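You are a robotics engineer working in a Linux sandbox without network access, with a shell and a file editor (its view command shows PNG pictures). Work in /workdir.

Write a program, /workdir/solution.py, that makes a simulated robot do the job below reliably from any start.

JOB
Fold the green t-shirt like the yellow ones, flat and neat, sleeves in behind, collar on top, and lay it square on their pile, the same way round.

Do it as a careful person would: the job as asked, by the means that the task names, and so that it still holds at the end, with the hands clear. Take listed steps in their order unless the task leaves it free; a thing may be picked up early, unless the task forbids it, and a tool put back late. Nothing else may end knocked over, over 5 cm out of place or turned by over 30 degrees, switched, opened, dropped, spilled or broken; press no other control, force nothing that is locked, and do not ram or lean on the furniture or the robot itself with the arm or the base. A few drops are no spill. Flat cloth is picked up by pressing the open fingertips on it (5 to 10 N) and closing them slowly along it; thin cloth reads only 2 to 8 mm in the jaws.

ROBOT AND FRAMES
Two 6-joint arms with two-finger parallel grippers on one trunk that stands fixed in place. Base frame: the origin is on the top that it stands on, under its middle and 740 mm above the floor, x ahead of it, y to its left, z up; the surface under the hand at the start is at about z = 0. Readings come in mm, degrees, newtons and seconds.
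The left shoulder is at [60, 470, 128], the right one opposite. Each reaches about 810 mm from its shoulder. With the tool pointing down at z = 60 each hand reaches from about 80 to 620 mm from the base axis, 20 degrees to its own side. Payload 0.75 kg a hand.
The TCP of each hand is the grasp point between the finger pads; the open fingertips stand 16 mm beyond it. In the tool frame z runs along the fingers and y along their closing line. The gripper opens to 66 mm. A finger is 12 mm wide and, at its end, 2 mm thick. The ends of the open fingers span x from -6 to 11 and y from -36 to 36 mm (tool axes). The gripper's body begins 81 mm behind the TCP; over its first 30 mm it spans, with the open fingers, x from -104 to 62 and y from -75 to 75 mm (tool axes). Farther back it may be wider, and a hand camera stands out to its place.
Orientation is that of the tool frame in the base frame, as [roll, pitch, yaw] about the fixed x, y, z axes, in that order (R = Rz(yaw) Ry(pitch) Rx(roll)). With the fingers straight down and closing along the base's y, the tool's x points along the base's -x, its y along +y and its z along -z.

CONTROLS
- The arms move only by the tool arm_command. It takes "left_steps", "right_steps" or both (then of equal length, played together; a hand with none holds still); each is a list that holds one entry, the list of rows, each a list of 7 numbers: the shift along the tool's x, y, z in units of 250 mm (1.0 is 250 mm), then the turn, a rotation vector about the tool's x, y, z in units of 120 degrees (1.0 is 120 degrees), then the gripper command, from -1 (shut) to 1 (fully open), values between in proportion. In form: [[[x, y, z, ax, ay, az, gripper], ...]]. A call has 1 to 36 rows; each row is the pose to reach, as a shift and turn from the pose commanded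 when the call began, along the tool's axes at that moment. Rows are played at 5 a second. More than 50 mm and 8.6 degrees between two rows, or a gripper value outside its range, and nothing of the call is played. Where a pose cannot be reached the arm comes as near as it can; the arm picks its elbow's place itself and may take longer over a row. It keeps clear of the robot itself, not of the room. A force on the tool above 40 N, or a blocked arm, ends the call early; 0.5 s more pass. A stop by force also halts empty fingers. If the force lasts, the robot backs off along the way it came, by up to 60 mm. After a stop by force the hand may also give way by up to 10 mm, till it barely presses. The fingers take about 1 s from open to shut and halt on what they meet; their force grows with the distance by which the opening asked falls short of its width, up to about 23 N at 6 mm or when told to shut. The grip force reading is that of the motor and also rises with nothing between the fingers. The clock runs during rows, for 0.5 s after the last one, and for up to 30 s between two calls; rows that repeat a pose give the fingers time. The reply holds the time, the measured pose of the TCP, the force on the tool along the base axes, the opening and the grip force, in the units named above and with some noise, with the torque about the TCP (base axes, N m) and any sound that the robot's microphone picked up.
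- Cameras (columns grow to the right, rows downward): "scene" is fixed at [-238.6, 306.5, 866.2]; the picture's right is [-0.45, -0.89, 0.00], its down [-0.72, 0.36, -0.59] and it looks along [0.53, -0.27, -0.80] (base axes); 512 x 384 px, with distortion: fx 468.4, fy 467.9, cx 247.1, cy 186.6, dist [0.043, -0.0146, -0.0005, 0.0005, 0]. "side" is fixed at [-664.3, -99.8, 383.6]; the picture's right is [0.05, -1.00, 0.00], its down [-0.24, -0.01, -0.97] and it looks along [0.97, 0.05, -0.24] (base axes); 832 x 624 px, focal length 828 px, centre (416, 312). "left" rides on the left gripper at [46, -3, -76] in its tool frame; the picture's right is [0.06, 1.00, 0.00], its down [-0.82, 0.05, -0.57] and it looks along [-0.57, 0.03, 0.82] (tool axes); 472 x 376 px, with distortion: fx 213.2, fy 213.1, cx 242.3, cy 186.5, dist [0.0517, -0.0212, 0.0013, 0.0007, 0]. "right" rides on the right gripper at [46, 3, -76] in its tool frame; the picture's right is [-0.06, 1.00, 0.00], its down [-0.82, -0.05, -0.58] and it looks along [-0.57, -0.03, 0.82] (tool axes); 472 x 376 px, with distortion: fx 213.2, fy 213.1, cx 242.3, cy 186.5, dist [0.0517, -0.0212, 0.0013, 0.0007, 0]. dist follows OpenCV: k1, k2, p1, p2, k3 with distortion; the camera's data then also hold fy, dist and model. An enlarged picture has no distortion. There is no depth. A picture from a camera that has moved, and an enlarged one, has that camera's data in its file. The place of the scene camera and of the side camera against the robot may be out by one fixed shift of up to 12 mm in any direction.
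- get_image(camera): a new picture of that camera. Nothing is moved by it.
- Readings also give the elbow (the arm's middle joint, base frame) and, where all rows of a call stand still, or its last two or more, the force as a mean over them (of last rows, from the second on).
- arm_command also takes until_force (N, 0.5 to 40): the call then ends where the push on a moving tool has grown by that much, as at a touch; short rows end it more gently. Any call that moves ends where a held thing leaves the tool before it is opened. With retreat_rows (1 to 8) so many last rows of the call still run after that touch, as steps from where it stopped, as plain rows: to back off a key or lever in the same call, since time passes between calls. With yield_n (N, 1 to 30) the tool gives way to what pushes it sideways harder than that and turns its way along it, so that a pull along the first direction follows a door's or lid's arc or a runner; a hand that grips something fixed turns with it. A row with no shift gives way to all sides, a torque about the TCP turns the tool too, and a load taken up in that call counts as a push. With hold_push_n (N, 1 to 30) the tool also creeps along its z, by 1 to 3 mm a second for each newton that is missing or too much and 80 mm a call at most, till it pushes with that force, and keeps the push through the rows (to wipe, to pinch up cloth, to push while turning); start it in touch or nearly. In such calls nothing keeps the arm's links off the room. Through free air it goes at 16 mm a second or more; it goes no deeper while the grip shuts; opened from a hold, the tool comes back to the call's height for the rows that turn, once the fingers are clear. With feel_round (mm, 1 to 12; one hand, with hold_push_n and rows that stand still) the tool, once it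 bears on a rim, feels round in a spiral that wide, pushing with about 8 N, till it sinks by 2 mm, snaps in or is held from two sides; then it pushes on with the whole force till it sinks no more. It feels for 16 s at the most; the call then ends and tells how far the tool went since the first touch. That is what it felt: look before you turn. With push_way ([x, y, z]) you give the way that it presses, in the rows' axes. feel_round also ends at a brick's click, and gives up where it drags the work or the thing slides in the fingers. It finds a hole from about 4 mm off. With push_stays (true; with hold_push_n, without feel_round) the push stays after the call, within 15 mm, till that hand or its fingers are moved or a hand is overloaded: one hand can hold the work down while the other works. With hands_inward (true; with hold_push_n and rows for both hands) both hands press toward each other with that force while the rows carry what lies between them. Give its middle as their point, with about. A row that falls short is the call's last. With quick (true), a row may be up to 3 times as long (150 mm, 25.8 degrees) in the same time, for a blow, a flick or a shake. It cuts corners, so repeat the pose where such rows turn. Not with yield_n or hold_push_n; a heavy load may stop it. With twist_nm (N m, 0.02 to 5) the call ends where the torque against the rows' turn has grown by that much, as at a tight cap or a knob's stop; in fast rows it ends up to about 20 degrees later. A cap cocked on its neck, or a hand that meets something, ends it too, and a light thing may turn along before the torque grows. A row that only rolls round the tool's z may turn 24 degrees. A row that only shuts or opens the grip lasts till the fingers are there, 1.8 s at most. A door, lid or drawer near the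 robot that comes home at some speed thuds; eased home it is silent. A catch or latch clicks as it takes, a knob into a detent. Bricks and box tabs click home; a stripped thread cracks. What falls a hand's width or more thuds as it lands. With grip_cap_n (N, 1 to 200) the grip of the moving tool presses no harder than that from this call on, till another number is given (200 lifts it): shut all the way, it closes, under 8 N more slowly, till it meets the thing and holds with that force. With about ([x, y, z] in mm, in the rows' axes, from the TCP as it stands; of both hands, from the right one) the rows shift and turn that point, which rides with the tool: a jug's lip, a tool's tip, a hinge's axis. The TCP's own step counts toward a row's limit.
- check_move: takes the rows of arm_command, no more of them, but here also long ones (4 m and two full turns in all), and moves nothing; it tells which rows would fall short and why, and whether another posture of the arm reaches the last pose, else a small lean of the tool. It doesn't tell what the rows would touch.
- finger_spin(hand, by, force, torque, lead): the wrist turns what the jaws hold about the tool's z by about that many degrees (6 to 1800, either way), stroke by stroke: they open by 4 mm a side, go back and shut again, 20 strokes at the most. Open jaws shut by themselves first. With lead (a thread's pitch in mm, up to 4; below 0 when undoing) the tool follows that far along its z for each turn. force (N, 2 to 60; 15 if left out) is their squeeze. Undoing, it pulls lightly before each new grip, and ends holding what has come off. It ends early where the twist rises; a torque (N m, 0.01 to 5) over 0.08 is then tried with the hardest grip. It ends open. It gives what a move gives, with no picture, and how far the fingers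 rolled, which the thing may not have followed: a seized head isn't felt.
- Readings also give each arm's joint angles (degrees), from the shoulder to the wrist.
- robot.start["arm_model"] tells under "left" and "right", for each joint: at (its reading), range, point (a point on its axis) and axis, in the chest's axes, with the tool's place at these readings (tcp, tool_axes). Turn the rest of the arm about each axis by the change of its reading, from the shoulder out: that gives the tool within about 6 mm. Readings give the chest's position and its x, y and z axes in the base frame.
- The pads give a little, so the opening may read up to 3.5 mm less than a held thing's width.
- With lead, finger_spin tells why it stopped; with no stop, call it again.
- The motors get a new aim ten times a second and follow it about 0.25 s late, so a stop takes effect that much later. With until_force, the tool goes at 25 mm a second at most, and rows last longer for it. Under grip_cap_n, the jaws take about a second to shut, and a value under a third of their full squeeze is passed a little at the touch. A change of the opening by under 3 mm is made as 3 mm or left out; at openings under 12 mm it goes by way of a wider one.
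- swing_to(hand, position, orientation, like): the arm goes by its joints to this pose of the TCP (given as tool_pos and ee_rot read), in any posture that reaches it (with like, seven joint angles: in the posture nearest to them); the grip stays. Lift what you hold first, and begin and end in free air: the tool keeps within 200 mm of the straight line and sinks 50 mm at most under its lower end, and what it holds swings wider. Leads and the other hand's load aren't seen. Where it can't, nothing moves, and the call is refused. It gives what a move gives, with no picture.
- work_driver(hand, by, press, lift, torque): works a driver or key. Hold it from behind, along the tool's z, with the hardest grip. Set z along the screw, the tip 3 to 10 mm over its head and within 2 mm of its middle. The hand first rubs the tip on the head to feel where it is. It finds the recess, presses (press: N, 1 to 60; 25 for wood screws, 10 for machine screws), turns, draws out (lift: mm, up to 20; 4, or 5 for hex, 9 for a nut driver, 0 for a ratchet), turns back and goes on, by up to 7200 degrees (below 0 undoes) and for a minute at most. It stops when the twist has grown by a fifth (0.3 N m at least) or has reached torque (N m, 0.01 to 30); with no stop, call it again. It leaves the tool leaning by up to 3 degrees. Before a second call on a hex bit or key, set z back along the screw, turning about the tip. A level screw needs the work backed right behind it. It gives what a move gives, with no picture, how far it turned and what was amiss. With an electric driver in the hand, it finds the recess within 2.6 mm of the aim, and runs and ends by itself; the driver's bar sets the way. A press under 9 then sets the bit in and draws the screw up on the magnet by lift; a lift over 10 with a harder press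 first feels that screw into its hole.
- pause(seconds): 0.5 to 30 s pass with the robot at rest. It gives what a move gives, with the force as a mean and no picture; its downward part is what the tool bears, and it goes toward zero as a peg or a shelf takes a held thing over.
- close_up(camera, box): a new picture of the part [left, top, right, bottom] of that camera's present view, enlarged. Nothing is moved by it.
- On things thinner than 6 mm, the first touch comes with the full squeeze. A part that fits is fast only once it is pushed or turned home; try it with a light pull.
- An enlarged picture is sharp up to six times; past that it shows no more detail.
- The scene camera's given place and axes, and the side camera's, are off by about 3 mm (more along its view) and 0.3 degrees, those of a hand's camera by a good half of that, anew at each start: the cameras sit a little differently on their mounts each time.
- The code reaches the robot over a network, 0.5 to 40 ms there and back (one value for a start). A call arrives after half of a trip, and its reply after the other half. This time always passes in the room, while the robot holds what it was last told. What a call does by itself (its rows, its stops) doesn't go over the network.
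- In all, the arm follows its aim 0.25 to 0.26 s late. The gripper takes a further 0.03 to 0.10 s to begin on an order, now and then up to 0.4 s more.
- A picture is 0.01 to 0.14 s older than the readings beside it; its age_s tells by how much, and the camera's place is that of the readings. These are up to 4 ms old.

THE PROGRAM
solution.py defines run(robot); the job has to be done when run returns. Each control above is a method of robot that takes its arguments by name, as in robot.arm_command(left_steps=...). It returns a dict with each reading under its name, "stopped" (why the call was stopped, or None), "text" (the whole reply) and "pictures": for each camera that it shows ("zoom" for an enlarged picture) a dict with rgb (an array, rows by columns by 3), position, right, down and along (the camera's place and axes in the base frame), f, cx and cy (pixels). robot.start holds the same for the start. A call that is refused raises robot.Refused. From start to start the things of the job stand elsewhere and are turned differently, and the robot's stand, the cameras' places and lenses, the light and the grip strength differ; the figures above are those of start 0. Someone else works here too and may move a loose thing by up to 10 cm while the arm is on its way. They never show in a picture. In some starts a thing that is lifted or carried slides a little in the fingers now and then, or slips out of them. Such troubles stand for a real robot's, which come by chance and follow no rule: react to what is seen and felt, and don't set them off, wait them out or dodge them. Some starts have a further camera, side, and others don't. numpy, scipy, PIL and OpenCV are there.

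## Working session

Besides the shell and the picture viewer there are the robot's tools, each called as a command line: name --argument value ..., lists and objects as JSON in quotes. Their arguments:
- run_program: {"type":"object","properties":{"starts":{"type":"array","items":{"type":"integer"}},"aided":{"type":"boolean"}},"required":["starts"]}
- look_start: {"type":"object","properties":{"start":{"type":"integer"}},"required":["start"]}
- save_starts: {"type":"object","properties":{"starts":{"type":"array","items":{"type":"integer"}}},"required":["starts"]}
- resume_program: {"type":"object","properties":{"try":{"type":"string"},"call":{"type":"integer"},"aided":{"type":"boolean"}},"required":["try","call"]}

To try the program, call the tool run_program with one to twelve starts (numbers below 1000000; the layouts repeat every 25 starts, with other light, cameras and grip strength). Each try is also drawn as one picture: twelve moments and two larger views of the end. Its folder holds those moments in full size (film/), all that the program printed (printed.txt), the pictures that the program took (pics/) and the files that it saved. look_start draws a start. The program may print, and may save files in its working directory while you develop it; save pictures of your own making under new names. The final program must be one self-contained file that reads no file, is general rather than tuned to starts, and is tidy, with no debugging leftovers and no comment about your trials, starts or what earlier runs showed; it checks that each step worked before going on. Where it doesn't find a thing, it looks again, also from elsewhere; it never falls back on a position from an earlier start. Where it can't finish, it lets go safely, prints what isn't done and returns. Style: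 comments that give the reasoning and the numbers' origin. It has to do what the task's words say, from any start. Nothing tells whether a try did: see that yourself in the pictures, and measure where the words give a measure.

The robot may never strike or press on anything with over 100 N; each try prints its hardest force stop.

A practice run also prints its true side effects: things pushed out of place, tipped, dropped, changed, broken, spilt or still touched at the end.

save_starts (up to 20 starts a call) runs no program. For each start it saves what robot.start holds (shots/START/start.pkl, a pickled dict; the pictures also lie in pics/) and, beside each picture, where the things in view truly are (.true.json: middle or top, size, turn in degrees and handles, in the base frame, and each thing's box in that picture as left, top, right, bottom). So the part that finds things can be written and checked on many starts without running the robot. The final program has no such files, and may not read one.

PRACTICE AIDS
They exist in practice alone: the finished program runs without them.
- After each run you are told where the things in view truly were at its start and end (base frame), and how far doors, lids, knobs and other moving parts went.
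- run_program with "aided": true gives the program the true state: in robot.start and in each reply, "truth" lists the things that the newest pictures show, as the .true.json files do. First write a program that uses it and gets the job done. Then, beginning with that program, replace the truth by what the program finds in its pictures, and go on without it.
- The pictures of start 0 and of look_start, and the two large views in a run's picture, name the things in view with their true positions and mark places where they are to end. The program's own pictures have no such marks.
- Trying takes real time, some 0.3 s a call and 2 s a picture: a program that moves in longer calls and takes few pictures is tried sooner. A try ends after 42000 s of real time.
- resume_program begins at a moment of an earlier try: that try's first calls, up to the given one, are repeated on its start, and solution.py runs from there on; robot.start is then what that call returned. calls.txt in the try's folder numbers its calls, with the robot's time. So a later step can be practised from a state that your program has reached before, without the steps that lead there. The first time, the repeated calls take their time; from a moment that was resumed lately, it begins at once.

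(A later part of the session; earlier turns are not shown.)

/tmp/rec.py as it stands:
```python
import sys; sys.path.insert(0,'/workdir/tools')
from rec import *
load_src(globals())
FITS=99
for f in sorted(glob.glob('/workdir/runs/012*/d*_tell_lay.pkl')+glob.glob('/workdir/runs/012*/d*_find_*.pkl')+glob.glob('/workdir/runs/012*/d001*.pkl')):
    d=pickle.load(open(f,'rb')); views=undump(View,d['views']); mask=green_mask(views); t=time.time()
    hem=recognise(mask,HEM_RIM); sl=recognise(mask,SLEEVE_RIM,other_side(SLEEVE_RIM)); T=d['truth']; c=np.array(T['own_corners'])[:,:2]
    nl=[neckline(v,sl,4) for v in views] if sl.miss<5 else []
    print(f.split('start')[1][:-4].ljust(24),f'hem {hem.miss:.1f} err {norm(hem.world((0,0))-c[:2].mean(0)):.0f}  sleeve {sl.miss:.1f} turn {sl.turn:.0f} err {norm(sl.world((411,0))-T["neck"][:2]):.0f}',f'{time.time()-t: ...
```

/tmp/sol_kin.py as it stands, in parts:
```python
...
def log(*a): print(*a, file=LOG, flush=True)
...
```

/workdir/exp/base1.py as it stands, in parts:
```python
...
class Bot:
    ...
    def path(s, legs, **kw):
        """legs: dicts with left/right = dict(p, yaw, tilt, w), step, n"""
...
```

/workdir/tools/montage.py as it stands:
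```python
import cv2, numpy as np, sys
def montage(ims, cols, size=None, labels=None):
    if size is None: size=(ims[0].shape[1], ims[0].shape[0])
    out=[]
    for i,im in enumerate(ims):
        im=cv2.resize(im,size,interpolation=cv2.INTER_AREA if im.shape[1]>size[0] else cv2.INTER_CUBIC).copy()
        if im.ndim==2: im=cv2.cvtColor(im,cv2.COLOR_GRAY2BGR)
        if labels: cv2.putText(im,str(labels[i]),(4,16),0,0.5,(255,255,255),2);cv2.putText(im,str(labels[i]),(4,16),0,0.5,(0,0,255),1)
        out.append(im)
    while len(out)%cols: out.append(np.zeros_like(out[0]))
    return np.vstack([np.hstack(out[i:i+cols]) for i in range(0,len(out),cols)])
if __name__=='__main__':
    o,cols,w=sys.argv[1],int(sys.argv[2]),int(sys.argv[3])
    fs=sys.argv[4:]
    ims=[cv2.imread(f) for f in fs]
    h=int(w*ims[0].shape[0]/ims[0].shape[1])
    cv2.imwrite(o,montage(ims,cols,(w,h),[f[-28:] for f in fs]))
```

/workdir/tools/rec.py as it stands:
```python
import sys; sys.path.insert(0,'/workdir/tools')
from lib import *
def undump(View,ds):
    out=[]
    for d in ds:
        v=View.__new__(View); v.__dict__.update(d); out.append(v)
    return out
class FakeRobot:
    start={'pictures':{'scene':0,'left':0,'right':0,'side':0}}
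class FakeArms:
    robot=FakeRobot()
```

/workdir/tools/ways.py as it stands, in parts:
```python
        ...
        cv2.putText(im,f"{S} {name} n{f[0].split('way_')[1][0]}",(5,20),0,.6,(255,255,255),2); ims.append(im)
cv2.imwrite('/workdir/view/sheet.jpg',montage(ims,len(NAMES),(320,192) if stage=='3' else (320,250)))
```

```bash
cd /workdir; for s in 805 1018; do echo == $s; grep -v '^ *#\|POSES\|SNAP' runs/030_start$s/log.txt | cut -c1-150 | grep -v 'guide\|lay \|carry' | tail -n +40 | head -90; done
```

```text
== 805
        > look_over () t=149 real=2396
          ROOM Pile([  79. -227.],21.2,True top42) basket [455. 400.] [78.0, -233.0, 31.0] -68.0
        = recognise 1 Lie([260. -48.],-0.6,m1.4)
        = waist_edge -1 [ 209. -153.]
        = waist_edge 1 [210. 161.]
      < open_hem Lie([260. -48.],-0.6,m1.4)
    < spread Lie([260. -48.],-0.6,m1.4)
    > fold_in_half (Lie([260. -48.],-0.6,m1.4)) t=159 real=2444
      > pinch ({left:fn,right:fn}) t=159 real=2444
        = waist_edge 1 [210. 161.]
        = waist_edge -1 [ 209. -153.]
        = waist_edge 1 [210. 162.]
        = waist_edge -1 [ 209. -155.]
        > nip ({left:P([472.  97.   0.],y-91,l[-0. -0.]),right:P([ 468. -192.    0.],y89,l[0. 0.])},5.0) t=162 real=2457
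      > release (left,right) t=177 real=2818
      > look_over ([344. -12.]) t=179 real=2857
        ROOM Pile([  79. -227.],21.3,True top42) basket [455. 400.] [78.0, -233.0, 31.0] -68.0
      SETBACK the shoulders did not come to lie flat
  > recover () t=188 real=2885
    > release () t=188 real=2885
  > fold () t=191 real=2893
    > open_hem () t=191 real=2893
      > look_over () t=191 real=2893
        ROOM Pile([  79. -227.],21.3,True top42) basket [455. 400.] [78.0, -233.0, 31.0] -68.0
      = recognise 1 None
    > take_hold () t=198 real=2914
      > take_corner () t=198 real=2914
        > pinch ({left:fn}) t=198 real=2914
          > nip ({left:P([250. 158.   0.],y-59,l[ 0. -0.])},5.0) t=201 real=2925
      < take_corner left
    < take_hold left
    > spread (left) t=207 real=3051
      > shake_out (left) t=207 real=3051
        > take_far_corners (left) t=207 real=3051
          > trail (left) t=207 real=3051
            > hoist (left,[329. -17.]) t=207 real=3051
          < trail Lie([315.  -2.],135.0,m0.0)
          > pinch ({right:fn}) t=220 real=3386
            > nip ({right:P([271.  24.   0.],y152,l[-0.  0.])},5.0) t=224 real=3505
        > lay_by_corners (((10,250),(-230,170),(-335,130)),((left,(-300,100),610.0),(right,(-300,-100),610.0))) t=229 real=3686
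          > release (left,right) t=240 real=4029
        < lay_by_corners ([555. 173.],[ 555. -283.])
      > open_hem () t=242 real=4081
        > look_over () t=242 real=4081
          ROOM Pile([  79. -227.],21.3,True top42) basket [455. 400.] [78.0, -233.0, 31.0] -68.0
        = recognise 1 Lie([272. -84.],4.6,m2.3)
        = waist_edge -1 [ 210. -156.]
        = waist_edge 1 [209. 166.]
      < open_hem Lie([272. -84.],4.6,m2.3)
    < spread Lie([272. -84.],4.6,m2.3)
    > fold_in_half (Lie([272. -84.],4.6,m2.3)) t=252 real=4138
      > pinch ({left:fn,right:fn}) t=252 real=4138
        = waist_edge 1 [209. 166.]
        = waist_edge -1 [ 210. -156.]
        = waist_edge 1 [209. 167.]
        = waist_edge -1 [ 209. -155.]
        > nip ({left:P([468.  84.   0.],y-85,l[ 0. -0.]),right:P([ 492. -209.    0.],y95,l[-0.  0.])},5.0) t=256 real=4150
      > release (left,right) t=270 real=4512
      > look_over ([344. -20.]) t=272 real=4571
        ROOM Pile([  78. -227.],21.3,True top42) basket [455. 400.] [78.0, -233.0, 31.0] -68.0
    < fold_in_half Lie([  81. -184.],34.0,m2.1)
    > shows_front (Lie([  81. -184.],34.0,m2.1)) t=282 real=4601
    < shows_front False
    > swap_hands (Lie([  81. -184.],34.0,m2.1)) t=288 real=4620
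      > pinch ({right:fn}) t=288 real=4620
        > nip ({right:P([ 457. -186.    0.],y122,l[-0.  0.])},5.0) t=292 real=4633
      > hoist (right,[ 407. -220.]) t=299 real=4777
      > release (right) t=308 real=5087
      > pinch ({left:fn}) t=315 real=5173
        > nip ({left:P([272.   9.   0.],y-56,l[ 0. -0.])},5.0) t=318 real=5184
    < swap_hands left
    > spread (left) t=324 real=5339
      > shake_out (left) t=324 real=5339
        > take_far_corners (left) t=324 real=5339
          > trail (left) t=324 real=5339
            > hoist (left,[329. -17.]) t=324 real=5340
          < trail Lie([315.  -2.],135.0,m0.0)
          > pinch ({right:fn}) t=338 real=5673
            > nip ({right:P([283.  61.   0.],y157,l[-0.  0.])},5.0) t=342 real=5740
        > lay_by_corners (((10,250),(-230,170),(-335,130)),((left,(-300,100),610.0),(right,(-300,-100),610.0))) t=348 real=5876
          > release (left,right) t=359 real=6454
        < lay_by_corners ([555. 175.],[ 555. -285.])
      > open_hem () t=361 real=6595
        > look_over () t=361 real=6595
          ROOM Pile([  79. -228.],20.0,True top42) basket [455. 400.] [78.0, -233.0, 31.0] -68.0
        = recognise 1 None
      = recognise 2 Lie([ 684. -184.],135.4,m2.7)
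      > lay_by_sleeves (Lie([ 684. -184.],135.4,m2.7)) t=371 real=6729
        > pinch ({left:fn,right:fn}) t=371 real=6729
          > nip ({left:P([554. 186.   0.],y-134,l[-0. -0.]),right:P([ 298. -124.    0.],y26,l[0. 0.])},5.0) t=377 real=6748
== 1018
        > take_far_corners (right) t=116 real=1699
          > trail (right) t=116 real=1699
            > hoist (right,[317.  60.]) t=116 real=1699
          < trail Lie([300.  50.],-150.0,m0.0)
          > pinch ({left:fn}) t=129 real=2038
            > nip ({left:P([267.  87.   0.],y-151,l[-0. -0.])},5.0) t=133 real=2136
        > lay_by_corners (((10,250),(-230,170),(-335,130)),((left,(-300,100),610.0),(right,(-300,-100),610.0))) t=139 real=2277
          > release (left,right) t=148 real=2538
        < lay_by_corners ([607. 236.],[ 488. -211.])
      > open_hem () t=150 real=2591
        > look_over () t=150 real=2591
          ROOM Pile([ 207. -255.],-6.0,True top42) basket [498. 424.] [206.0, -258.0, 31.0] -96.0
        = recognise 1 None
      = recognise 2 Lie([ 651. -159.],119.6,m2.5)
      > lay_by_sleeves (Lie([ 651. -159.],119.6,m2.5)) t=161 real=2632
        > pinch ({left:fn,right:fn}) t=161 real=2632
          > nip ({left:P([599. 250.   0.],y38,l[8. 6.]),right:P([299.   9.   0.],y19,l[0. 0.])},5.0) t=166 real=2647
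        > lay_by_corners (((10,250),(-70,200),(-80,165),(-315,165)),((left,(-103.0,142.0),610.0),(right,(-103.0,-142.0),610.0))) t=173 real=2780
          > release (left,right) t=183 real=3082
        < lay_by_corners ([597. 217.],[ 483. -207.])
      > open_hem () t=185 real=3147
        > look_over () t=185 real=3147
          ROOM Pile([ 207. -255.],-6.0,True top42) basket [498. 424.] [206.0, -258.0, 31.0] -96.0
        = recognise 1 Lie([277.  79.],-21.7,m2.4)
        = waist_edge -1 None
      SETBACK the hem did not come to lie open
  > recover () t=197 real=3198
    > release () t=197 real=3198
  > fold () t=200 real=3209
    > open_hem () t=200 real=3209
      > look_over () t=200 real=3209
        ROOM Pile([ 207. -255.],-4.5,True top42) basket [498. 424.] [206.0, -258.0, 31.0] -96.0
      = recognise 1 Lie([277.  79.],-21.7,m2.4)
      = waist_edge -1 None
    > take_hold () t=207 real=3240
      > take_corner () t=207 real=3240
        > pinch ({left:fn}) t=207 real=3241
          > nip ({left:P([600. 201.   0.],y49,l[13. 15.])},5.0) t=212 real=3258
      < take_corner left
    < take_hold left
    > spread (left) t=218 real=3396
      > shake_out (left) t=218 real=3396
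        > take_far_corners (left) t=218 real=3396
          > trail (left) t=218 real=3396
            > hoist (left,[255. -22.]) t=218 real=3396
          < trail Lie([255.  -2.],90.0,m0.0)
          > pinch ({right:fn}) t=231 real=3772
            > nip ({right:P([293. 101.   0.],y98,l[-1. 10.])},5.0) t=234 real=3846
          > release (left) t=242 real=4089
          > trail (right) t=248 real=4277
            > hoist (right,[317.  60.]) t=248 real=4277
          < trail Lie([300.  50.],-150.0,m0.0)
          > pinch ({left:fn}) t=260 real=4582
            > nip ({left:P([269.   3.   0.],y26,l[0. 0.])},5.0) t=263 real=4667
        > lay_by_corners (((10,250),(-230,170),(-335,130)),((left,(-300,100),610.0),(right,(-300,-100),610.0))) t=270 real=4848
          > release (left,right) t=280 real=5134
        < lay_by_corners ([604. 222.],[ 491. -197.])
      > open_hem () t=282 real=5194
        > look_over () t=282 real=5194
          ROOM Pile([ 207. -255.],-4.6,True top42) basket [498. 424.] [206.0, -258.0, 31.0] -96.0
        = recognise 1 None
      = recognise 2 Lie([ 471. -185.],79.1,m2.7)
      > lay_by_sleeves (Lie([ 471. -185.],79.1,m2.7)) t=295 real=5254
        > pinch ({left:fn,right:fn}) t=295 real=5254
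          SETBACK a corner of the shirt is not where it should be
  > recover () t=295 real=5254
    > release () t=295 real=5254
< work a corner of the shirt is not where it should be
PILE {'top': 42.0, 'turn': -4.635459899902344, 'whole': np.True_, 'origin': array([ 207., -255.])} {'name': 'folded yellow t-shirt', 'centre': [206.0,
END 298.8 5267.643125534058 {'name': 'green t-shirt', 'centre': [482.0, 44.0, 7.0], 'corners': [[534.0, -196.0, 17.0], [611.0, 212.0, 26.0], [318.0, 1
```

```bash
cd /workdir; python3 tools/ways.py 030 2; ls runs/030_start805 | head -80
```

```text
calls.txt
d001_get_bearings.pkl
d011_pinch.pkl
d038_pinch.pkl
d057_pinch.pkl
d061_pinch.pkl
film.png
log.txt
moves.pkl
printed.txt
s003_nip.jpg
s005_trail.jpg
s006_trail.jpg
s007_nip.jpg
s008_nip.jpg
s009_release.jpg
s010_nip.jpg
s012_carry.jpg
s013_lay_by_corners.jpg
s014_lay_by_corners.jpg
s015_release.jpg
s017_nip.jpg
s019_carry.jpg
s020_lay_by_corners.jpg
s021_lay_by_corners.jpg
s022_release.jpg
s024_nip.jpg
s026_carry.jpg
s027_fold_in_half.jpg
s028_release.jpg
s031_release.jpg
s033_nip.jpg
s035_trail.jpg
s036_trail.jpg
s037_nip.jpg
s039_carry.jpg
s040_lay_by_corners.jpg
s041_lay_by_corners.jpg
s042_release.jpg
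s044_nip.jpg
s046_carry.jpg
s047_fold_in_half.jpg
s048_release.jpg
s051_nip.jpg
s053_swap_hands.jpg
s054_swap_hands.jpg
s055_release.jpg
s056_nip.jpg
s058_trail.jpg
s059_trail.jpg
s060_nip.jpg
s062_carry.jpg
s063_lay_by_corners.jpg
s064_lay_by_corners.jpg
s065_release.jpg
s067_nip.jpg
s069_carry.jpg
s070_lay_by_corners.jpg
s071_end.jpg
solution.py
```

View /workdir/view/sheet.jpg

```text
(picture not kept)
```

```bash
cd /workdir; sed -i "s/(320,192) if stage=='3'/(400,240) if stage=='3'/" tools/ways.py; python3 tools/ways.py 030 3 cur0,arc0,arc1,shift1
```

```text
(no output)
```

View /workdir/view/sheet.jpg

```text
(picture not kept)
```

```bash
cd /workdir; python3 - <<'E'
import cv2, numpy as np, glob, sys
sys.path.insert(0,'tools')
from top import montage
ims=[]
for n in ['s022_release','s024_nip','s026_carry','s027_fold_in_half','s028_release','s031_release']:
    im=cv2.imread(f'runs/030_start805/{n}.jpg'); cv2.putText(im,n,(5,20),0,.7,(255,255,255),2); ims.append(im)
print(ims[0].shape)
cv2.imwrite('view/sheet.jpg',montage(ims,2,(900,int(900*ims[0].shape[0]/ims[0].shape[1]))))
E
grep -n 'SNAP 2[2-9]\|SNAP 3[01]\|#1[345][0-9]' runs/030_start805/log.txt | cut -c1-220; sed -n 1,75p runs/030_start1018/log.txt | cut -c1-200 | tail -55
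```

```text
(624, 1664, 3)
130:            SNAP 22 release corners [[261, 104, 2], [255, -207, 12], [553, -293, 11], [543, 185, 18]] neck [485, -49, 6] open 0.73 top 33.0 pile [78.0, -233.0, 31.0] -68.0
139:          #130 t=158.7 rows 8 real 5 l [382.  24. 247.] w 65.7 g 0.0 Fz -7 
149:        #132 t=162.4 rows 8 real 9 l [471. 102. 141.] w 65.7 g 0.0 Fz -3 r [ 468. -185.  152.] w 66.1 g 0.1 Fz -2 
153:          #135 t=164.5 rows 4 real 5 l [472. 104.  32.] w 29.7 g 0.0 Fz 2 r [ 471. -184.   41.] w 31.7 g 0.1 Fz 3 
154:          #136 t=166.2 rows 3 real 40 l [473. 103.  18.] w 29.9 g 0.3 Fz 6 r [ 470. -184.   19.] w 29.2 g 1.2 Fz 14 
155:          #137 t=169.2 rows 6 real 123 l [469. 106.  32.] w 1.4 g 20.2 Fz -3 r [ 464. -188.   28.] w 4.0 g 20.1 Fz -6 
156:          SNAP 24 nip corners [[274, 110, 2], [269, -208, 12], [528, -297, 11], [537, 180, 21]] neck [476, -51, 10] open 0.68 top 33.0 pile [78.0, -233.0, 31.0] -68.0
161:            #140 t=173.2 rows 11 real 99 l [385. 203. 275.] w 1.4 g 19.2 Fz 5 r [550. -53. 297.] w 4.0 g 19.6 Fz 2 
162:            SNAP 26 carry corners [[370, 152, 60], [564, -73, 76], [579, -107, 178], [360, 232, 121]] neck [513, 65, 66] open 0.16 top 289.0 pile [78.0, -233.0, 31.0] -68.0
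165:          #143 t=176.6 rows 12 real 78 l [179.  66.  28.] w 1.4 g 19.3 Fz 3 r [ 349. -193.   28.] w 3.8 g 19.6 Fz -2 
166:          SNAP 27 fold_in_half corners [[310, 120, 2], [511, -89, 2], [428, -198, 5], [250, 165, 9]] neck [445, 34, 8] open 0.49 top 38.0 pile [78.0, -233.0, 31.0] -68.0
170:        #146 t=178.7 rows 5 real 37 l [171.  64.  47.] w 30.4 g 0.1 Fz -5 r [ 338. -203.   64.] w 29.9 g 0.1 Fz -4 
171:        SNAP 28 release corners [[310, 120, 2], [511, -89, 2], [428, -198, 5], [250, 165, 9]] neck [446, 34, 5] open 0.51 top 34.0 pile [78.0, -233.0, 31.0] -68.0
174:        #149 t=181.9 rows 12 real 6 l [375. 302. 345.] w 66.1 g 0.1 Fz -7 r [ 379. -298.  350.] w 65.9 g 0.1 Fz -7 
175:        #153 t=183.6 rows 5 real 4 l [381. 246. 354.] w 66.1 g 0.1 Fz 6 r [ 384. -242.  364.] w 65.9 g 0.0 Fz 5 
177:        #156 t=185.9 rows 5 real 5 r [ 381. -297.  352.] w 65.9 g 0.1 Fz -4 
178:        #157 t=188.0 rows 8 real 5 l [313.  47. 255.] w 66.1 g 0.0 Fz -6 
182:      SNAP 31 release corners [[310, 120, 2], [511, -89, 2], [428, -198, 5], [250, 165, 9]] neck [446, 34, 5] open 0.51 top 34.0 pile [78.0, -233.0, 31.0] -68.0
    > take_hold () t=49 real=238
      > take_corner () t=49 real=238
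        > pinch ({left:fn}) t=49 real=239
          #36 t=54.9 rows 15 real 15 l [104. 150. 146.] w 66.0 g 0.1 Fz 4 
          > nip ({left:P([102. 155.   0.],y-158,l[-0. -0.])},5.0) t=55 real=258
            #38 t=56.9 rows 4 real 24 l [104. 151.  33.] w 31.6 g 0.0 Fz 4 
            #39 t=58.6 rows 3 real 114 l [104. 150.  17.] w 28.8 g 1.2 Fz 19 
            #40 t=61.5 rows 6 real 259 l [102. 157.  41.] w 2.4 g 20.2 Fz -5 
            SNAP 3 nip corners [[233, 167, 3], [199, 219, 2], [263, 255, 1], [94, 159, 21]] neck [166, 258, 2] open 0.22 top 65.0 pile [206.0, -258.0, 31.0] -96.0
            POSES {left:P([100. 155.  38.],y-158,l[0. 0.]),right:P([ 380. -300.  330.],y90,l[0. 0.])} TIPS [101. 161.  28.] [ 379. -300.  332.]
      < take_corner left
    < take_hold left
    > spread (left) t=62 real=660
      > shake_out (left) t=62 real=660
        > take_far_corners (left) t=62 real=660
          > trail (left) t=62 real=660
            > hoist (left,[255. -22.]) t=62 real=660
              > guide ({left:[100. 155. 130.]},{left:[170. 155. 330.]},{left:[255. -22. 545.]}) t=62 real=660
                #43 t=66.4 rows 20 real 193 l [248. -18. 545.] w 2.4 g 20.0 Fz 7 
                SNAP 5 trail corners [[262, -27, 189], [261, -67, 39], [295, 32, 64], [252, -31, 530]] neck [222, -30, 283] open 0.14 top 542.0 pile [206.0, -258.0, 31.0] -96.0
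                POSES {left:P([255. -22. 545.],y-144,l[ 22. -56.]),right:P([ 380. -300.  330.],y90,l[0. 0.])} TIPS [253. -27. 539.] [ 379. -299.  331.]
            > guide ({left:[255. 328. 260.]}) t=66 real=857
              #46 t=70.7 rows 17 real 113 l [258. 325. 272.] w 2.4 g 20.4 Fz 4 
              SNAP 6 trail corners [[266, 170, 13], [266, -13, 2], [299, 147, 1], [252, 324, 253]] neck [234, 278, 16] open 0.34 top 264.0 pile [206.0, -258.0, 31.0] -96.0
              POSES {left:P([255. 328. 260.],y-112,l[12. -9.]),right:P([ 380. -300.  330.],y90,l[0. 0.])} TIPS [256. 325. 258.] [ 379. -299.  331.]
          < trail Lie([255.  -2.],90.0,m0.0)
          #51 t=72.4 rows 5 real 42 r [ 388. -244.  354.] w 66.0 g 0.1 Fz 6 
          #53 t=74.7 rows 9 real 45 r [254. -11. 239.] w 66.0 g 0.0 Fz -7 
          > pinch ({right:fn}) t=75 real=1067
            #55 t=76.8 rows 6 real 42 r [275.   2. 141.] w 66.0 g 0.1 Fz 2 
            > nip ({right:P([273.   1.   0.],y93,l[-0.  0.])},5.0) t=77 real=1112
              #57 t=78.7 rows 4 real 40 r [276.   1.  27.] w 30.0 g 0.0 Fz 3 
              #58 t=79.7 rows 2 real 22 r [278.   2.  16.] w 30.0 g 0.3 Fz 5 
              #59 t=82.6 rows 6 real 99 r [275.  -4.  26.] w 0.8 g 32.7 Fz -4 
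              SNAP 7 nip corners [[266, 170, 13], [272, -15, 2], [299, 147, 1], [251, 325, 253]] neck [235, 277, 16] open 0.32 top 264.0 pile [206.0, -258.0, 31.0] -96.0
              POSES {left:P([255. 328. 260.],y-112,l[12. -9.]),right:P([272.   2.  39.],y93,l[0. 0.])} TIPS [256. 326. 258.] [271.  -5.  13.]
        > lay_by_corners (((10,250),(-230,170),(-335,130)),((left,(-300,100),610.0),(right,(-300,-100),610.0))) t=83 real=1277
          > lay (493.7,-405,0,340,((10,250),(-230,170),(-335,130)),((left,(-300,100),610.0),(right,(-300,-100),610.0)),range(-30, 31, 5)) t=83 real=1277
            > carry ({left:[220. 356. 385.],right:[  92. -121.  385.]}) t=83 real=1279
              > guide ({left:[248. 396. 304.],right:[258. -76. 160.]},{left:[240. 393. 354.],right:[212. -97. 298.]},{left:[230. 375. 379.],right:[ 147. -112.  368.]},{left:[220. 356. 385.],right:[  9
                #62 t=87.5 rows 13 real 111 l [225. 355. 398.] w 2.4 g 19.9 Fz -7 r [  97. -110.  388.] w 0.8 g 33.3 Fz 9 
                SNAP 9 carry corners [[115, 104, 195], [101, -107, 342], [158, 16, 85], [214, 356, 380]] neck [186, 250, 158] open 0.19 top 390.0 pile [206.0, -258.0, 31.0] -96.0
                POSES {left:P([220. 356. 385.],y-130,l[0. 0.]),right:P([  92. -121.  385.],y75,l[0. 0.])} TIPS [219. 358. 384.] [  93. -113.  374.]
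            > guide ({left:[611. 251.  15.],right:[ 484. -226.   15.]}) t=88 real=1393
              #65 t=91.6 rows 16 real 86 l [609. 243.  25.] w 2.4 g 20.8 Fz 1 r [ 481. -228.   27.] w 0.4 g 32.9 Fz 1 
              SNAP 10 lay_by_corners corners [[371, 36, 8], [458, -211, 2], [281, -22, 1], [603, 243, 6]] neck [379, 195, 3] open 0.64 top 43.0 pile [206.0, -258.0, 31.0] -96.0
              POSES {left:P([611. 251.  15.],y-130,l[ 6. 14.]),right:P([ 484. -226.   15.],y75,l[0. 0.])} TIPS [608. 250.  13.] [ 478. -226.   14.]
              SETBACK the right hand has lost the cloth
  > recover () t=92 real=1483
    > release (left,right) t=92 real=1483
      #68 t=93.7 rows 5 real 45 l [609. 235.  42.] w 30.4 g 0.1 Fz -0 r [ 488. -229.   49.] w 29.6 g 0.0 Fz -4 
      SNAP 11 release corners [[373, 36, 8], [463, -204, 3], [281, -22, 1], [606, 241, 19]] neck [381, 195, 2] open 0.64 top 27.0 pile [206.0, -258.0, 31.0] -96.0
      POSES {left:P([611. 242.  55.],y-130,l[ 6. 14.]),right:P([ 489. -226.   55.],y75,l[0. 0.])} TIPS [608. 242.  31.] [ 485. -228.   36.]
    #71 t=96.7 rows 11 real 29 l [392. 294. 334.] w 65.6 g 0.0 Fz 4 r [ 388. -298.  334.] w 66.0 g 0.1 Fz -5 
  > fold () t=97 real=1559
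```

View /workdir/view/sheet.jpg

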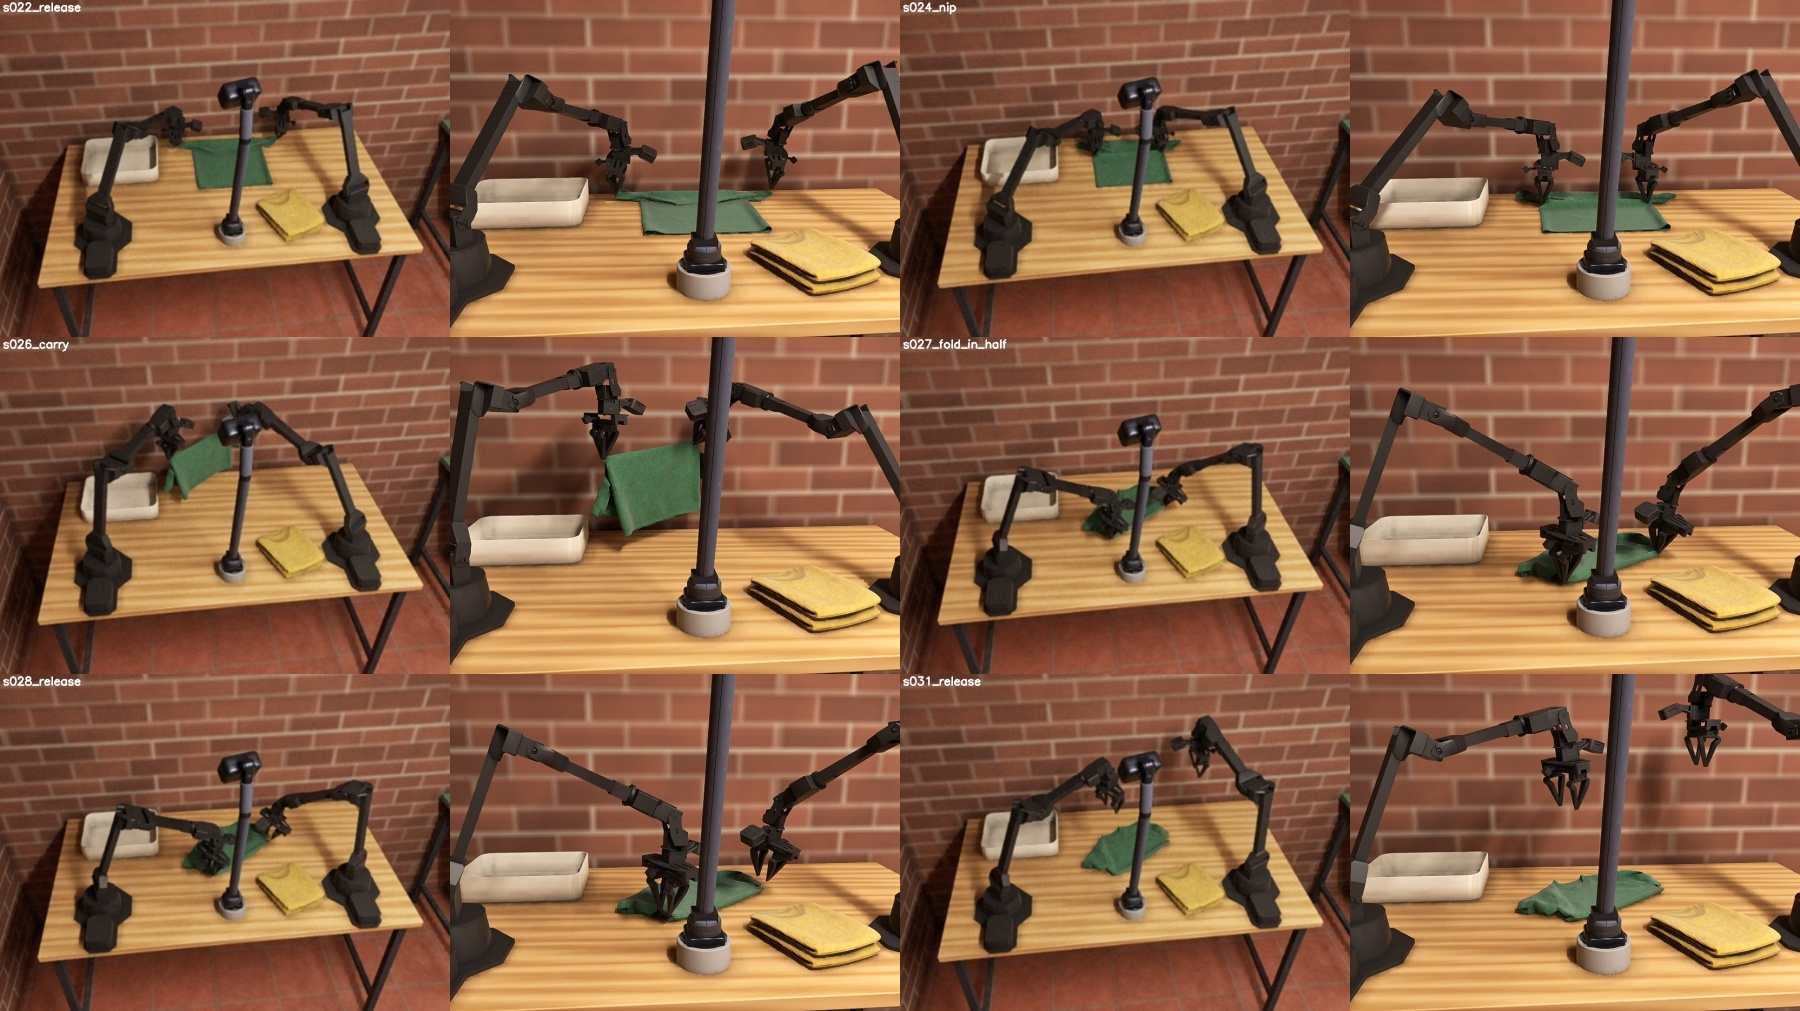

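```bash
cd /workdir; cat > tools/widths.py <<'E'
"""widths.py RUNS...: jaw width after each nip, by the step it belongs to, and the next setback within that step"""
import sys,re,glob,collections
out=collections.defaultdict(list)
for RUN in sys.argv[1:]:
  for f in sorted(glob.glob(f'/workdir/runs/{RUN}_start*/log.txt')):
    S=f.split('start')[-1].split('/')[0]; lines=open(f).read().split('\n'); step=None
    for i,l in enumerate(lines):
        m=re.match(r'\s*> (take_corner|take_far_corners|lay_by_sleeves|fold_in_half|take_fold_line|swap_hands|take_hold)',l)
        if m: step=m.group(1)
        if re.match(r'\s*> nip',l):
            j=i+1; last=None
            while j<len(lines) and not re.match(r'\s*[><=] ',lines[j]) and 'SETBACK' not in lines[j]:
                if re.match(r'\s*#',lines[j]): last=lines[j]
                j+=1
            if not last: continue
            w=re.findall(r'([lr]) \[[^\]]*\] w ([\d.]+)',last); nxt=''
            for k in range(j,len(lines)):
                if re.match(r'\s*> nip',lines[k]): break
                if 'SETBACK' in lines[k]: nxt=lines[k].split('SETBACK')[1].strip()[:30]; break
            out[step].append((RUN,S,[float(x[1]) for x in w],nxt))
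for step,v in out.items():
    print('==',step,len(v))
    print(' ok :',sorted(tuple(x[2]) if len(x[2])>1 else (x[2][0],) for x in v if not x[3]))
    for x in v:
        if x[3]: print(' BAD',x)
E
python3 tools/widths.py 026 027 028 030 | sed 's/,)/)/g' | cut -c1-1100
```

```text
== take_corner 30
 ok : [(1.4), (1.6), (1.9), (2.2), (2.2), (2.4), (2.5), (2.5), (2.6), (2.6), (2.7), (2.7), (2.7), (2.8), (2.8), (2.9), (3.0), (3.0), (3.1), (3.1), (3.1), (3.1), (3.1), (3.1), (3.4), (3.4), (3.5), (3.5), (3.6), (4.0)]
== take_far_corners 44
 ok : [(0.0), (0.0), (0.0), (0.0), (1.6), (1.8), (1.9), (1.9), (1.9), (2.2), (2.2), (2.3), (2.3), (2.4), (2.4), (2.4), (2.5), (2.5), (2.6), (2.7), (2.7), (2.8), (2.8), (2.9), (2.9), (3.1), (3.1), (3.1), (3.4), (3.4), (3.4), (3.4), (3.4), (3.6), (3.7), (3.8), (3.8), (4.2), (4.4)]
 BAD ('028', '803', [3.7], 'a corner of the shirt is not w')
 BAD ('028', '803', [4.2], 'a corner of the shirt is not w')
 BAD ('028', '803', [3.8], 'a corner of the shirt is not w')
 BAD ('030', '1018', [0.8], 'the right hand has lost the cl')
 BAD ('030', '1018', [2.4], 'a corner of the shirt is not w')
== lay_by_sleeves 26
 ok : [(2.2, 3.1), (2.9, 3.0), (2.9, 3.1), (2.9, 3.4), (3.0, 3.0), (3.1, 3.1), (3.3, 3.3), (3.3, 3.3), (3.4, 2.8), (3.4, 3.1), (3.4, 3.1), (3.4, 3.2), (3.4, 3.2), (3.4, 4.9), (3.5, 3.0), (3.6, 3.1), (3.7, 3.1), (3.8, 3.1), (3.8, 3.4), (3.8, 3.4), (4.0, 3.0), (4.0, 3.1), (4.0, 4.0), (4.7, 3.2), (5.8, 4.6)]
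 BAD ('030', '1018', [4.8, 3.2], 'the hem did not come to lie op')
== fold_in_half 27
 ok : [(1.7, 3.3), (1.7, 3.6), (1.8, 3.6), (1.9, 2.4), (1.9, 3.0), (2.0, 2.5), (2.2, 0.0), (2.2, 2.5), (2.2, 3.4), (2.2, 3.4), (2.4, 3.8), (2.5, 2.9), (2.5, 3.1), (2.6, 2.4), (2.7, 2.7), (2.7, 3.8), (2.8, 1.9), (3.0, 3.7), (3.2, 2.5), (3.4, 3.1), (3.7, 2.8), (3.7, 3.4), (3.8, 3.8), (4.0)]
 BAD ('028', '803', [2.1, 1.8], 'the shoulders did not come to ')
 BAD ('028', '807', [3.0, 2.6], 'the front of the shirt does no')
 BAD ('030', '805', [1.4, 4.0], 'the shoulders did not come to ')
== take_fold_line 20
 ok : [(5.5, 4.8), (5.5, 4.8), (5.5, 5.0), (5.6, 6.5), (5.7, 3.0), (5.8, 5.8), (5.8, 6.7), (5.9, 5.3), (5.9, 5.6), (5.9, 5.7), (5.9, 6.2), (5.9, 6.2), (6.1, 5.8), (6.1, 5.8), (6.1, 6.1), (6.1, 6.5), (6.2, 5.6), (6.5, 5.7), (6.9, 5.0)]
 BAD ('028', '806', [6.5], 'the way of a hand is not free')
== take_hold 1
 ok : [(2.3)]
== swap_hands 6
 ok : [(3.0), (3.0), (3.4), (3.7), (4.1), (5.3)]
```

```bash
cd /workdir; ls runs/030_start1018 | tr '\n' ' '; grep -n 'SNAP' runs/030_start1018/log.txt | cut -c1-150 | sed -n '8,26p'; cat src/h_shirt.py
```

```text
calls.txt d001_get_bearings.pkl d002_look_over.pkl d008_pinch.pkl d012_look_over.pkl d018_pinch.pkl d023_look_over.pkl d030_look_over.pkl d032_look_over.pkl d038_pinch.pkl d044_pinch.pkl d049_look_over.pkl d050_pinch.pkl film.png log.txt moves.pkl printed.txt s003_nip.jpg s005_trail.jpg s006_trail.jpg s007_nip.jpg s009_carry.jpg s010_lay_by_corners.jpg s011_release.jpg s013_nip.jpg s015_trail.jpg s016_trail.jpg s017_nip.jpg s019_carry.jpg s020_lay_by_corners.jpg s021_lay_by_corners.jpg s022_release.jpg s024_nip.jpg s026_carry.jpg s027_lay_by_corners.jpg s028_lay_by_corners.jpg s029_release.jpg s031_release.jpg s033_nip.jpg s035_trail.jpg s036_trail.jpg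 s037_nip.jpg s039_take_far_corners.jpg s040_release.jpg s041_trail.jpg s042_trail.jpg s043_nip.jpg s045_carry.jpg s046_lay_by_corners.jpg s047_lay_by_corners.jpg s048_release.jpg s051_release.jpg s052_end.jpg solution.py 92:            SNAP 13 nip corners [[374, 34, 8], [468, -209, 10], [281, -22, 1], [608, 238, 19]] neck [381, 195, 2] open 0.64 top 31.0 pile [206.0, -
103:                SNAP 15 trail corners [[306, 23, 293], [319, 58, 528], [315, 28, 215], [301, 170, 73]] neck [325, 38, 112] open 0.13 top 546.0 pil
107:              SNAP 16 trail corners [[5, -113, 2], [21, -123, 243], [102, -109, 1], [236, 148, 1]] neck [239, -8, 8] open 0.36 top 259.0 pile [206
118:              SNAP 17 nip corners [[5, -113, 2], [20, -125, 242], [102, -109, 1], [247, 147, 1]] neck [235, -3, 4] open 0.36 top 258.0 pile [206.0
125:                SNAP 19 carry corners [[112, 68, 194], [99, -131, 375], [165, 41, 124], [205, 365, 331]] neck [203, 266, 228] open 0.2 top 393.0 p
129:              SNAP 20 lay_by_corners corners [[346, 4, 10], [485, -236, 9], [289, 6, 1], [558, 277, 5]] neck [447, 204, 3] open 0.58 top 29.0 pile
134:            SNAP 21 lay_by_corners corners [[347, 3, 10], [494, -225, 10], [289, 7, 1], [562, 270, 5]] neck [449, 204, 2] open 0.57 top 24.0 pile 
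138:            SNAP 22 release corners [[347, 3, 10], [496, -224, 2], [289, 7, 1], [554, 269, 1]] neck [449, 204, 2] open 0.57 top 24.0 pile [206.0, 
157:            SNAP 24 nip corners [[344, 5, 19], [500, -217, 2], [288, -2, 12], [563, 271, 1]] neck [437, 206, 2] open 0.56 top 33.0 pile [206.0, -2
164:                SNAP 26 carry corners [[187, 266, 101], [96, -15, 76], [84, -125, 367], [200, 316, 353]] neck [147, 153, 339] open 0.16 top 397.0 
168:              SNAP 27 lay_by_corners corners [[342, 227, 13], [219, -67, 6], [466, -235, 14], [561, 205, 1]] neck [503, 46, 16] open 0.65 top 30.0
173:            SNAP 28 lay_by_corners corners [[342, 227, 13], [222, -69, 7], [478, -218, 11], [561, 195, 2]] neck [501, 50, 12] open 0.64 top 32.0 p
177:            SNAP 29 release corners [[342, 227, 13], [223, -70, 6], [483, -201, 6], [559, 177, 30]] neck [503, 53, 6] open 0.65 top 37.0 pile [206
192:      SNAP 31 release corners [[342, 227, 13], [223, -70, 6], [483, -201, 6], [559, 177, 30]] neck [503, 53, 6] open 0.65 top 37.0 pile [206.0, -2
212:            SNAP 33 nip corners [[342, 227, 13], [223, -70, 6], [483, -202, 6], [571, 174, 58]] neck [501, 52, 6] open 0.63 top 72.0 pile [206.0, 
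223:                SNAP 35 trail corners [[212, -118, 210], [282, -31, 54], [165, -22, 124], [230, -7, 525]] neck [258, -4, 363] open 0.11 top 541.0 
227:              SNAP 36 trail corners [[239, 137, 37], [296, 103, 2], [204, 136, 1], [226, 320, 284]] neck [259, 336, 109] open 0.22 top 295.0 pile 
238:              SNAP 37 nip corners [[236, 129, 35], [290, 103, 2], [205, 136, 1], [226, 321, 283]] neck [258, 336, 108] open 0.22 top 294.0 pile [2
242:            SNAP 39 take_far_corners corners [[240, 135, 34], [290, 103, 2], [205, 136, 1], [226, 321, 91]] neck [242, 379, 2] open 0.25 top 103.0


# ----------------------------------------------------------------- the shirt
# Its own frame: a runs from the hem to the collar, b to the left of that. The left half of its
# outline was measured on the shirt lying flat.
HEM, CUFF, SLEEVE = np.array([(0., 156.), (238., 197.), (312., 247.)])
SEAM, COLLAR_TIP, NAPE = np.array([(380., 152.), (423., 52.), (411., 20.)])
MIRROR = np.array([1, -1])
INSET = 14.    # an edge or corner is pinched this far in
# Stretches of the outline by which the shirt is recognised. Each has the cloth on its right.
HEM_RIM = np.array([(120, -HEM[1]), HEM * MIRROR, HEM, (120, HEM[1])])
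NECK_RIM = np.array([(400, 105), COLLAR_TIP, NAPE, NAPE * MIRROR, COLLAR_TIP * MIRROR, (400, -105)])
COLLAR_RIM = np.array([(414, 72), *NECK_RIM[1:-1], (414, -72)])
SLEEVE_RIM = np.vstack([CUFF, SLEEVE, SEAM, NECK_RIM[1:-1]])
FITS = 4.8    # mm; a rim that is there is missed by less on average, the best other place by more
PLAIN = .2    # see neckline(): the front's seam scores 0.3 and more, the back 0.17 at most


def other_side(rim):
    return rim[::-1] * MIRROR


def probes(rim):
    """Points 5 mm outside and inside of a rim, and their signed distances from the cloth's edge."""
    points = along(rim)
    ahead = np.diff(np.vstack([points, rim[-1]]), axis=0)
    outward = placed(ahead / norm(ahead)[:, None], 0, 90)
    return np.vstack([points + 5 * outward, points - 5 * outward]), np.repeat((5, -5), len(points))


class Match(Lie):
    """The lie, near a given one, that puts a rim on the mask's outline; miss is its mean miss in mm."""

    def __init__(self, mask, rim, near):
        distance, (points, expected) = signed_distance(mask), probes(rim)
        middle = points.mean(0)

        def misses(x):
            return lookup(distance, placed(points - middle, x[:2], x[2] / 2)) - expected

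        x = np.r_[near.world(middle), near.turn * 2]    # a degree moves the rim by about 2 mm
        for scale in (15, 3):
            x = optimize.least_squares(misses, x, loss='cauchy', f_scale=scale, diff_step=1e-3).x
        super().__init__(placed(-middle, x[:2], x[2] / 2), wrap(x[2] / 2))
        self.rim, self.miss = rim, np.minimum(abs(misses(x)), 20).mean()

    def again(self, mask):
        """The same rim in a newer map; the shirt may have been moved a little, but not rumpled."""
        now = Match(mask, self.rim, self)
        demand(now.miss < max(self.miss, FITS) + 2, 'the shirt no longer lies as it did')
        return now


def recognise(mask, rims, turns):
    """The best match of one of these rims at about one of these headings, or None if none fits."""
    distance, outline, options = signed_distance(mask), outline_of(mask), []
    for rim in rims:
        (points, expected), anchor = probes(rim), rim[len(rim) // 2]
        for turn in turns:
            found = lookup(distance, outline[:, None] + placed(points[::3] - anchor, 0, turn))
            miss = np.minimum(abs(found - expected[::3]), 20).mean(1)
            options.append((miss.min(), rim, Lie(outline[miss.argmin()] - placed(anchor, 0, turn), turn)))
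    options.sort(key=lambda option: option[0])
    match = min((Match(mask, rim, lie) for _, rim, lie in options[:4]), key=lambda match: match.miss)
    return match if match.miss < FITS else None


def corner_toward(direction, near, radius, inset=INSET):
    """A finder for the cloth's outermost corner toward a heading, within radius of a point."""
    def find(mask):
        points, outline = spots(mask), outline_of(mask)
        close = outline[norm(outline - near) < radius]
        demand(len(close) > 7, 'a corner of the shirt is not where it should be')
        reach = close @ unit(direction)
        tip = close[(reach > reach.max() - CELL) & (norm(close - close[reach.argmax()]) < 12)].mean(0)
        outward = heading(tip - points[norm(points - tip) < 30].mean(0))
        return tip - inset * unit(outward), outward
    return find


def sleeve_tip(neck, side):
    """A finder for the tip of the left (side 1) or the right sleeve, which need not lie quite flat."""
    def find(mask):
        point, outward = corner_toward(neck.turn + 75 * side, neck.world(SLEEVE * (1, side)), 110)(mask)
        # The nearer to the shoulders the hands hold, the less of the shirt flops over toward its waist.
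        return point + 5 * unit(neck.turn), outward
    return find


def edges(mask, lie, stations):
    """The least and the greatest b of the cloth at each of these values of a."""
    across = np.arange(-300., 300)
    on = lookup(np.float32(mask), lie.world(plane(stations, across, 0)[..., :2])) > .5
    return across[on.argmax(1)], across[::-1][on[:, ::-1].argmax(1)]


def ends(mask, lie, stations):
    """The least and the greatest a of the cloth at each of these values of b."""
    return edges(mask, Lie(lie.origin, lie.turn - 90), -np.asarray(stations, float))


def hollow(mask, lie):
    """How deep the nape lies between the collar's tips: about 12 mm, but nothing if a fold lies there instead."""
    across = np.arange(-64., 65, 4)
    far = ends(mask, Lie(lie.world(NAPE * (1, 0)), lie.turn), across)[1]
    return min(far[across * side > 32].max() for side in (-1, 1)) - np.median(far[abs(across) < NAPE[1]])


def neckline(view, lie, height):
    """How plainly the front's neckline shows in an enlarged view.

    Its seam is a thin dark U, 45 to 70 mm deep; the back has only a shallow band. U-shaped arcs of
    all such sizes are tried, and the darkest is compared with an average one.
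    """
    grid = plane(np.arange(320., 440, .5), np.arange(-100., 100, .5), height)
    grid[..., :2] = lie.world(grid[..., :2])
    rgb, seen = view.sample(grid)
    light = cv2.GaussianBlur(np.log(rgb[..., 1] + 10), (0, 0), 1.2)
    dark = cv2.morphologyEx(light, cv2.MORPH_BLACKHAT, cv2.getStructuringElement(cv2.MORPH_ELLIPSE, (15, 15)))
    dark = cv2.dilate(dark * seen, np.ones((5, 5), np.uint8))
    across = np.sin(np.linspace(-1.1, 1.1, 25))
    low, middle, half, power = (values.reshape(-1, 1) for values in np.meshgrid(
        np.arange(350, 382, 2), np.arange(-16, 17, 2), np.arange(38, 56, 3), (2, 2.6, 3.4)))
    a, b = low + 55 * abs(across) ** power, middle + half * across
    darkness = np.median(dark[np.int32(2 * (a - 320)), np.int32(2 * (b + 100))], axis=1)
    return darkness.max() - np.median(darkness)
```

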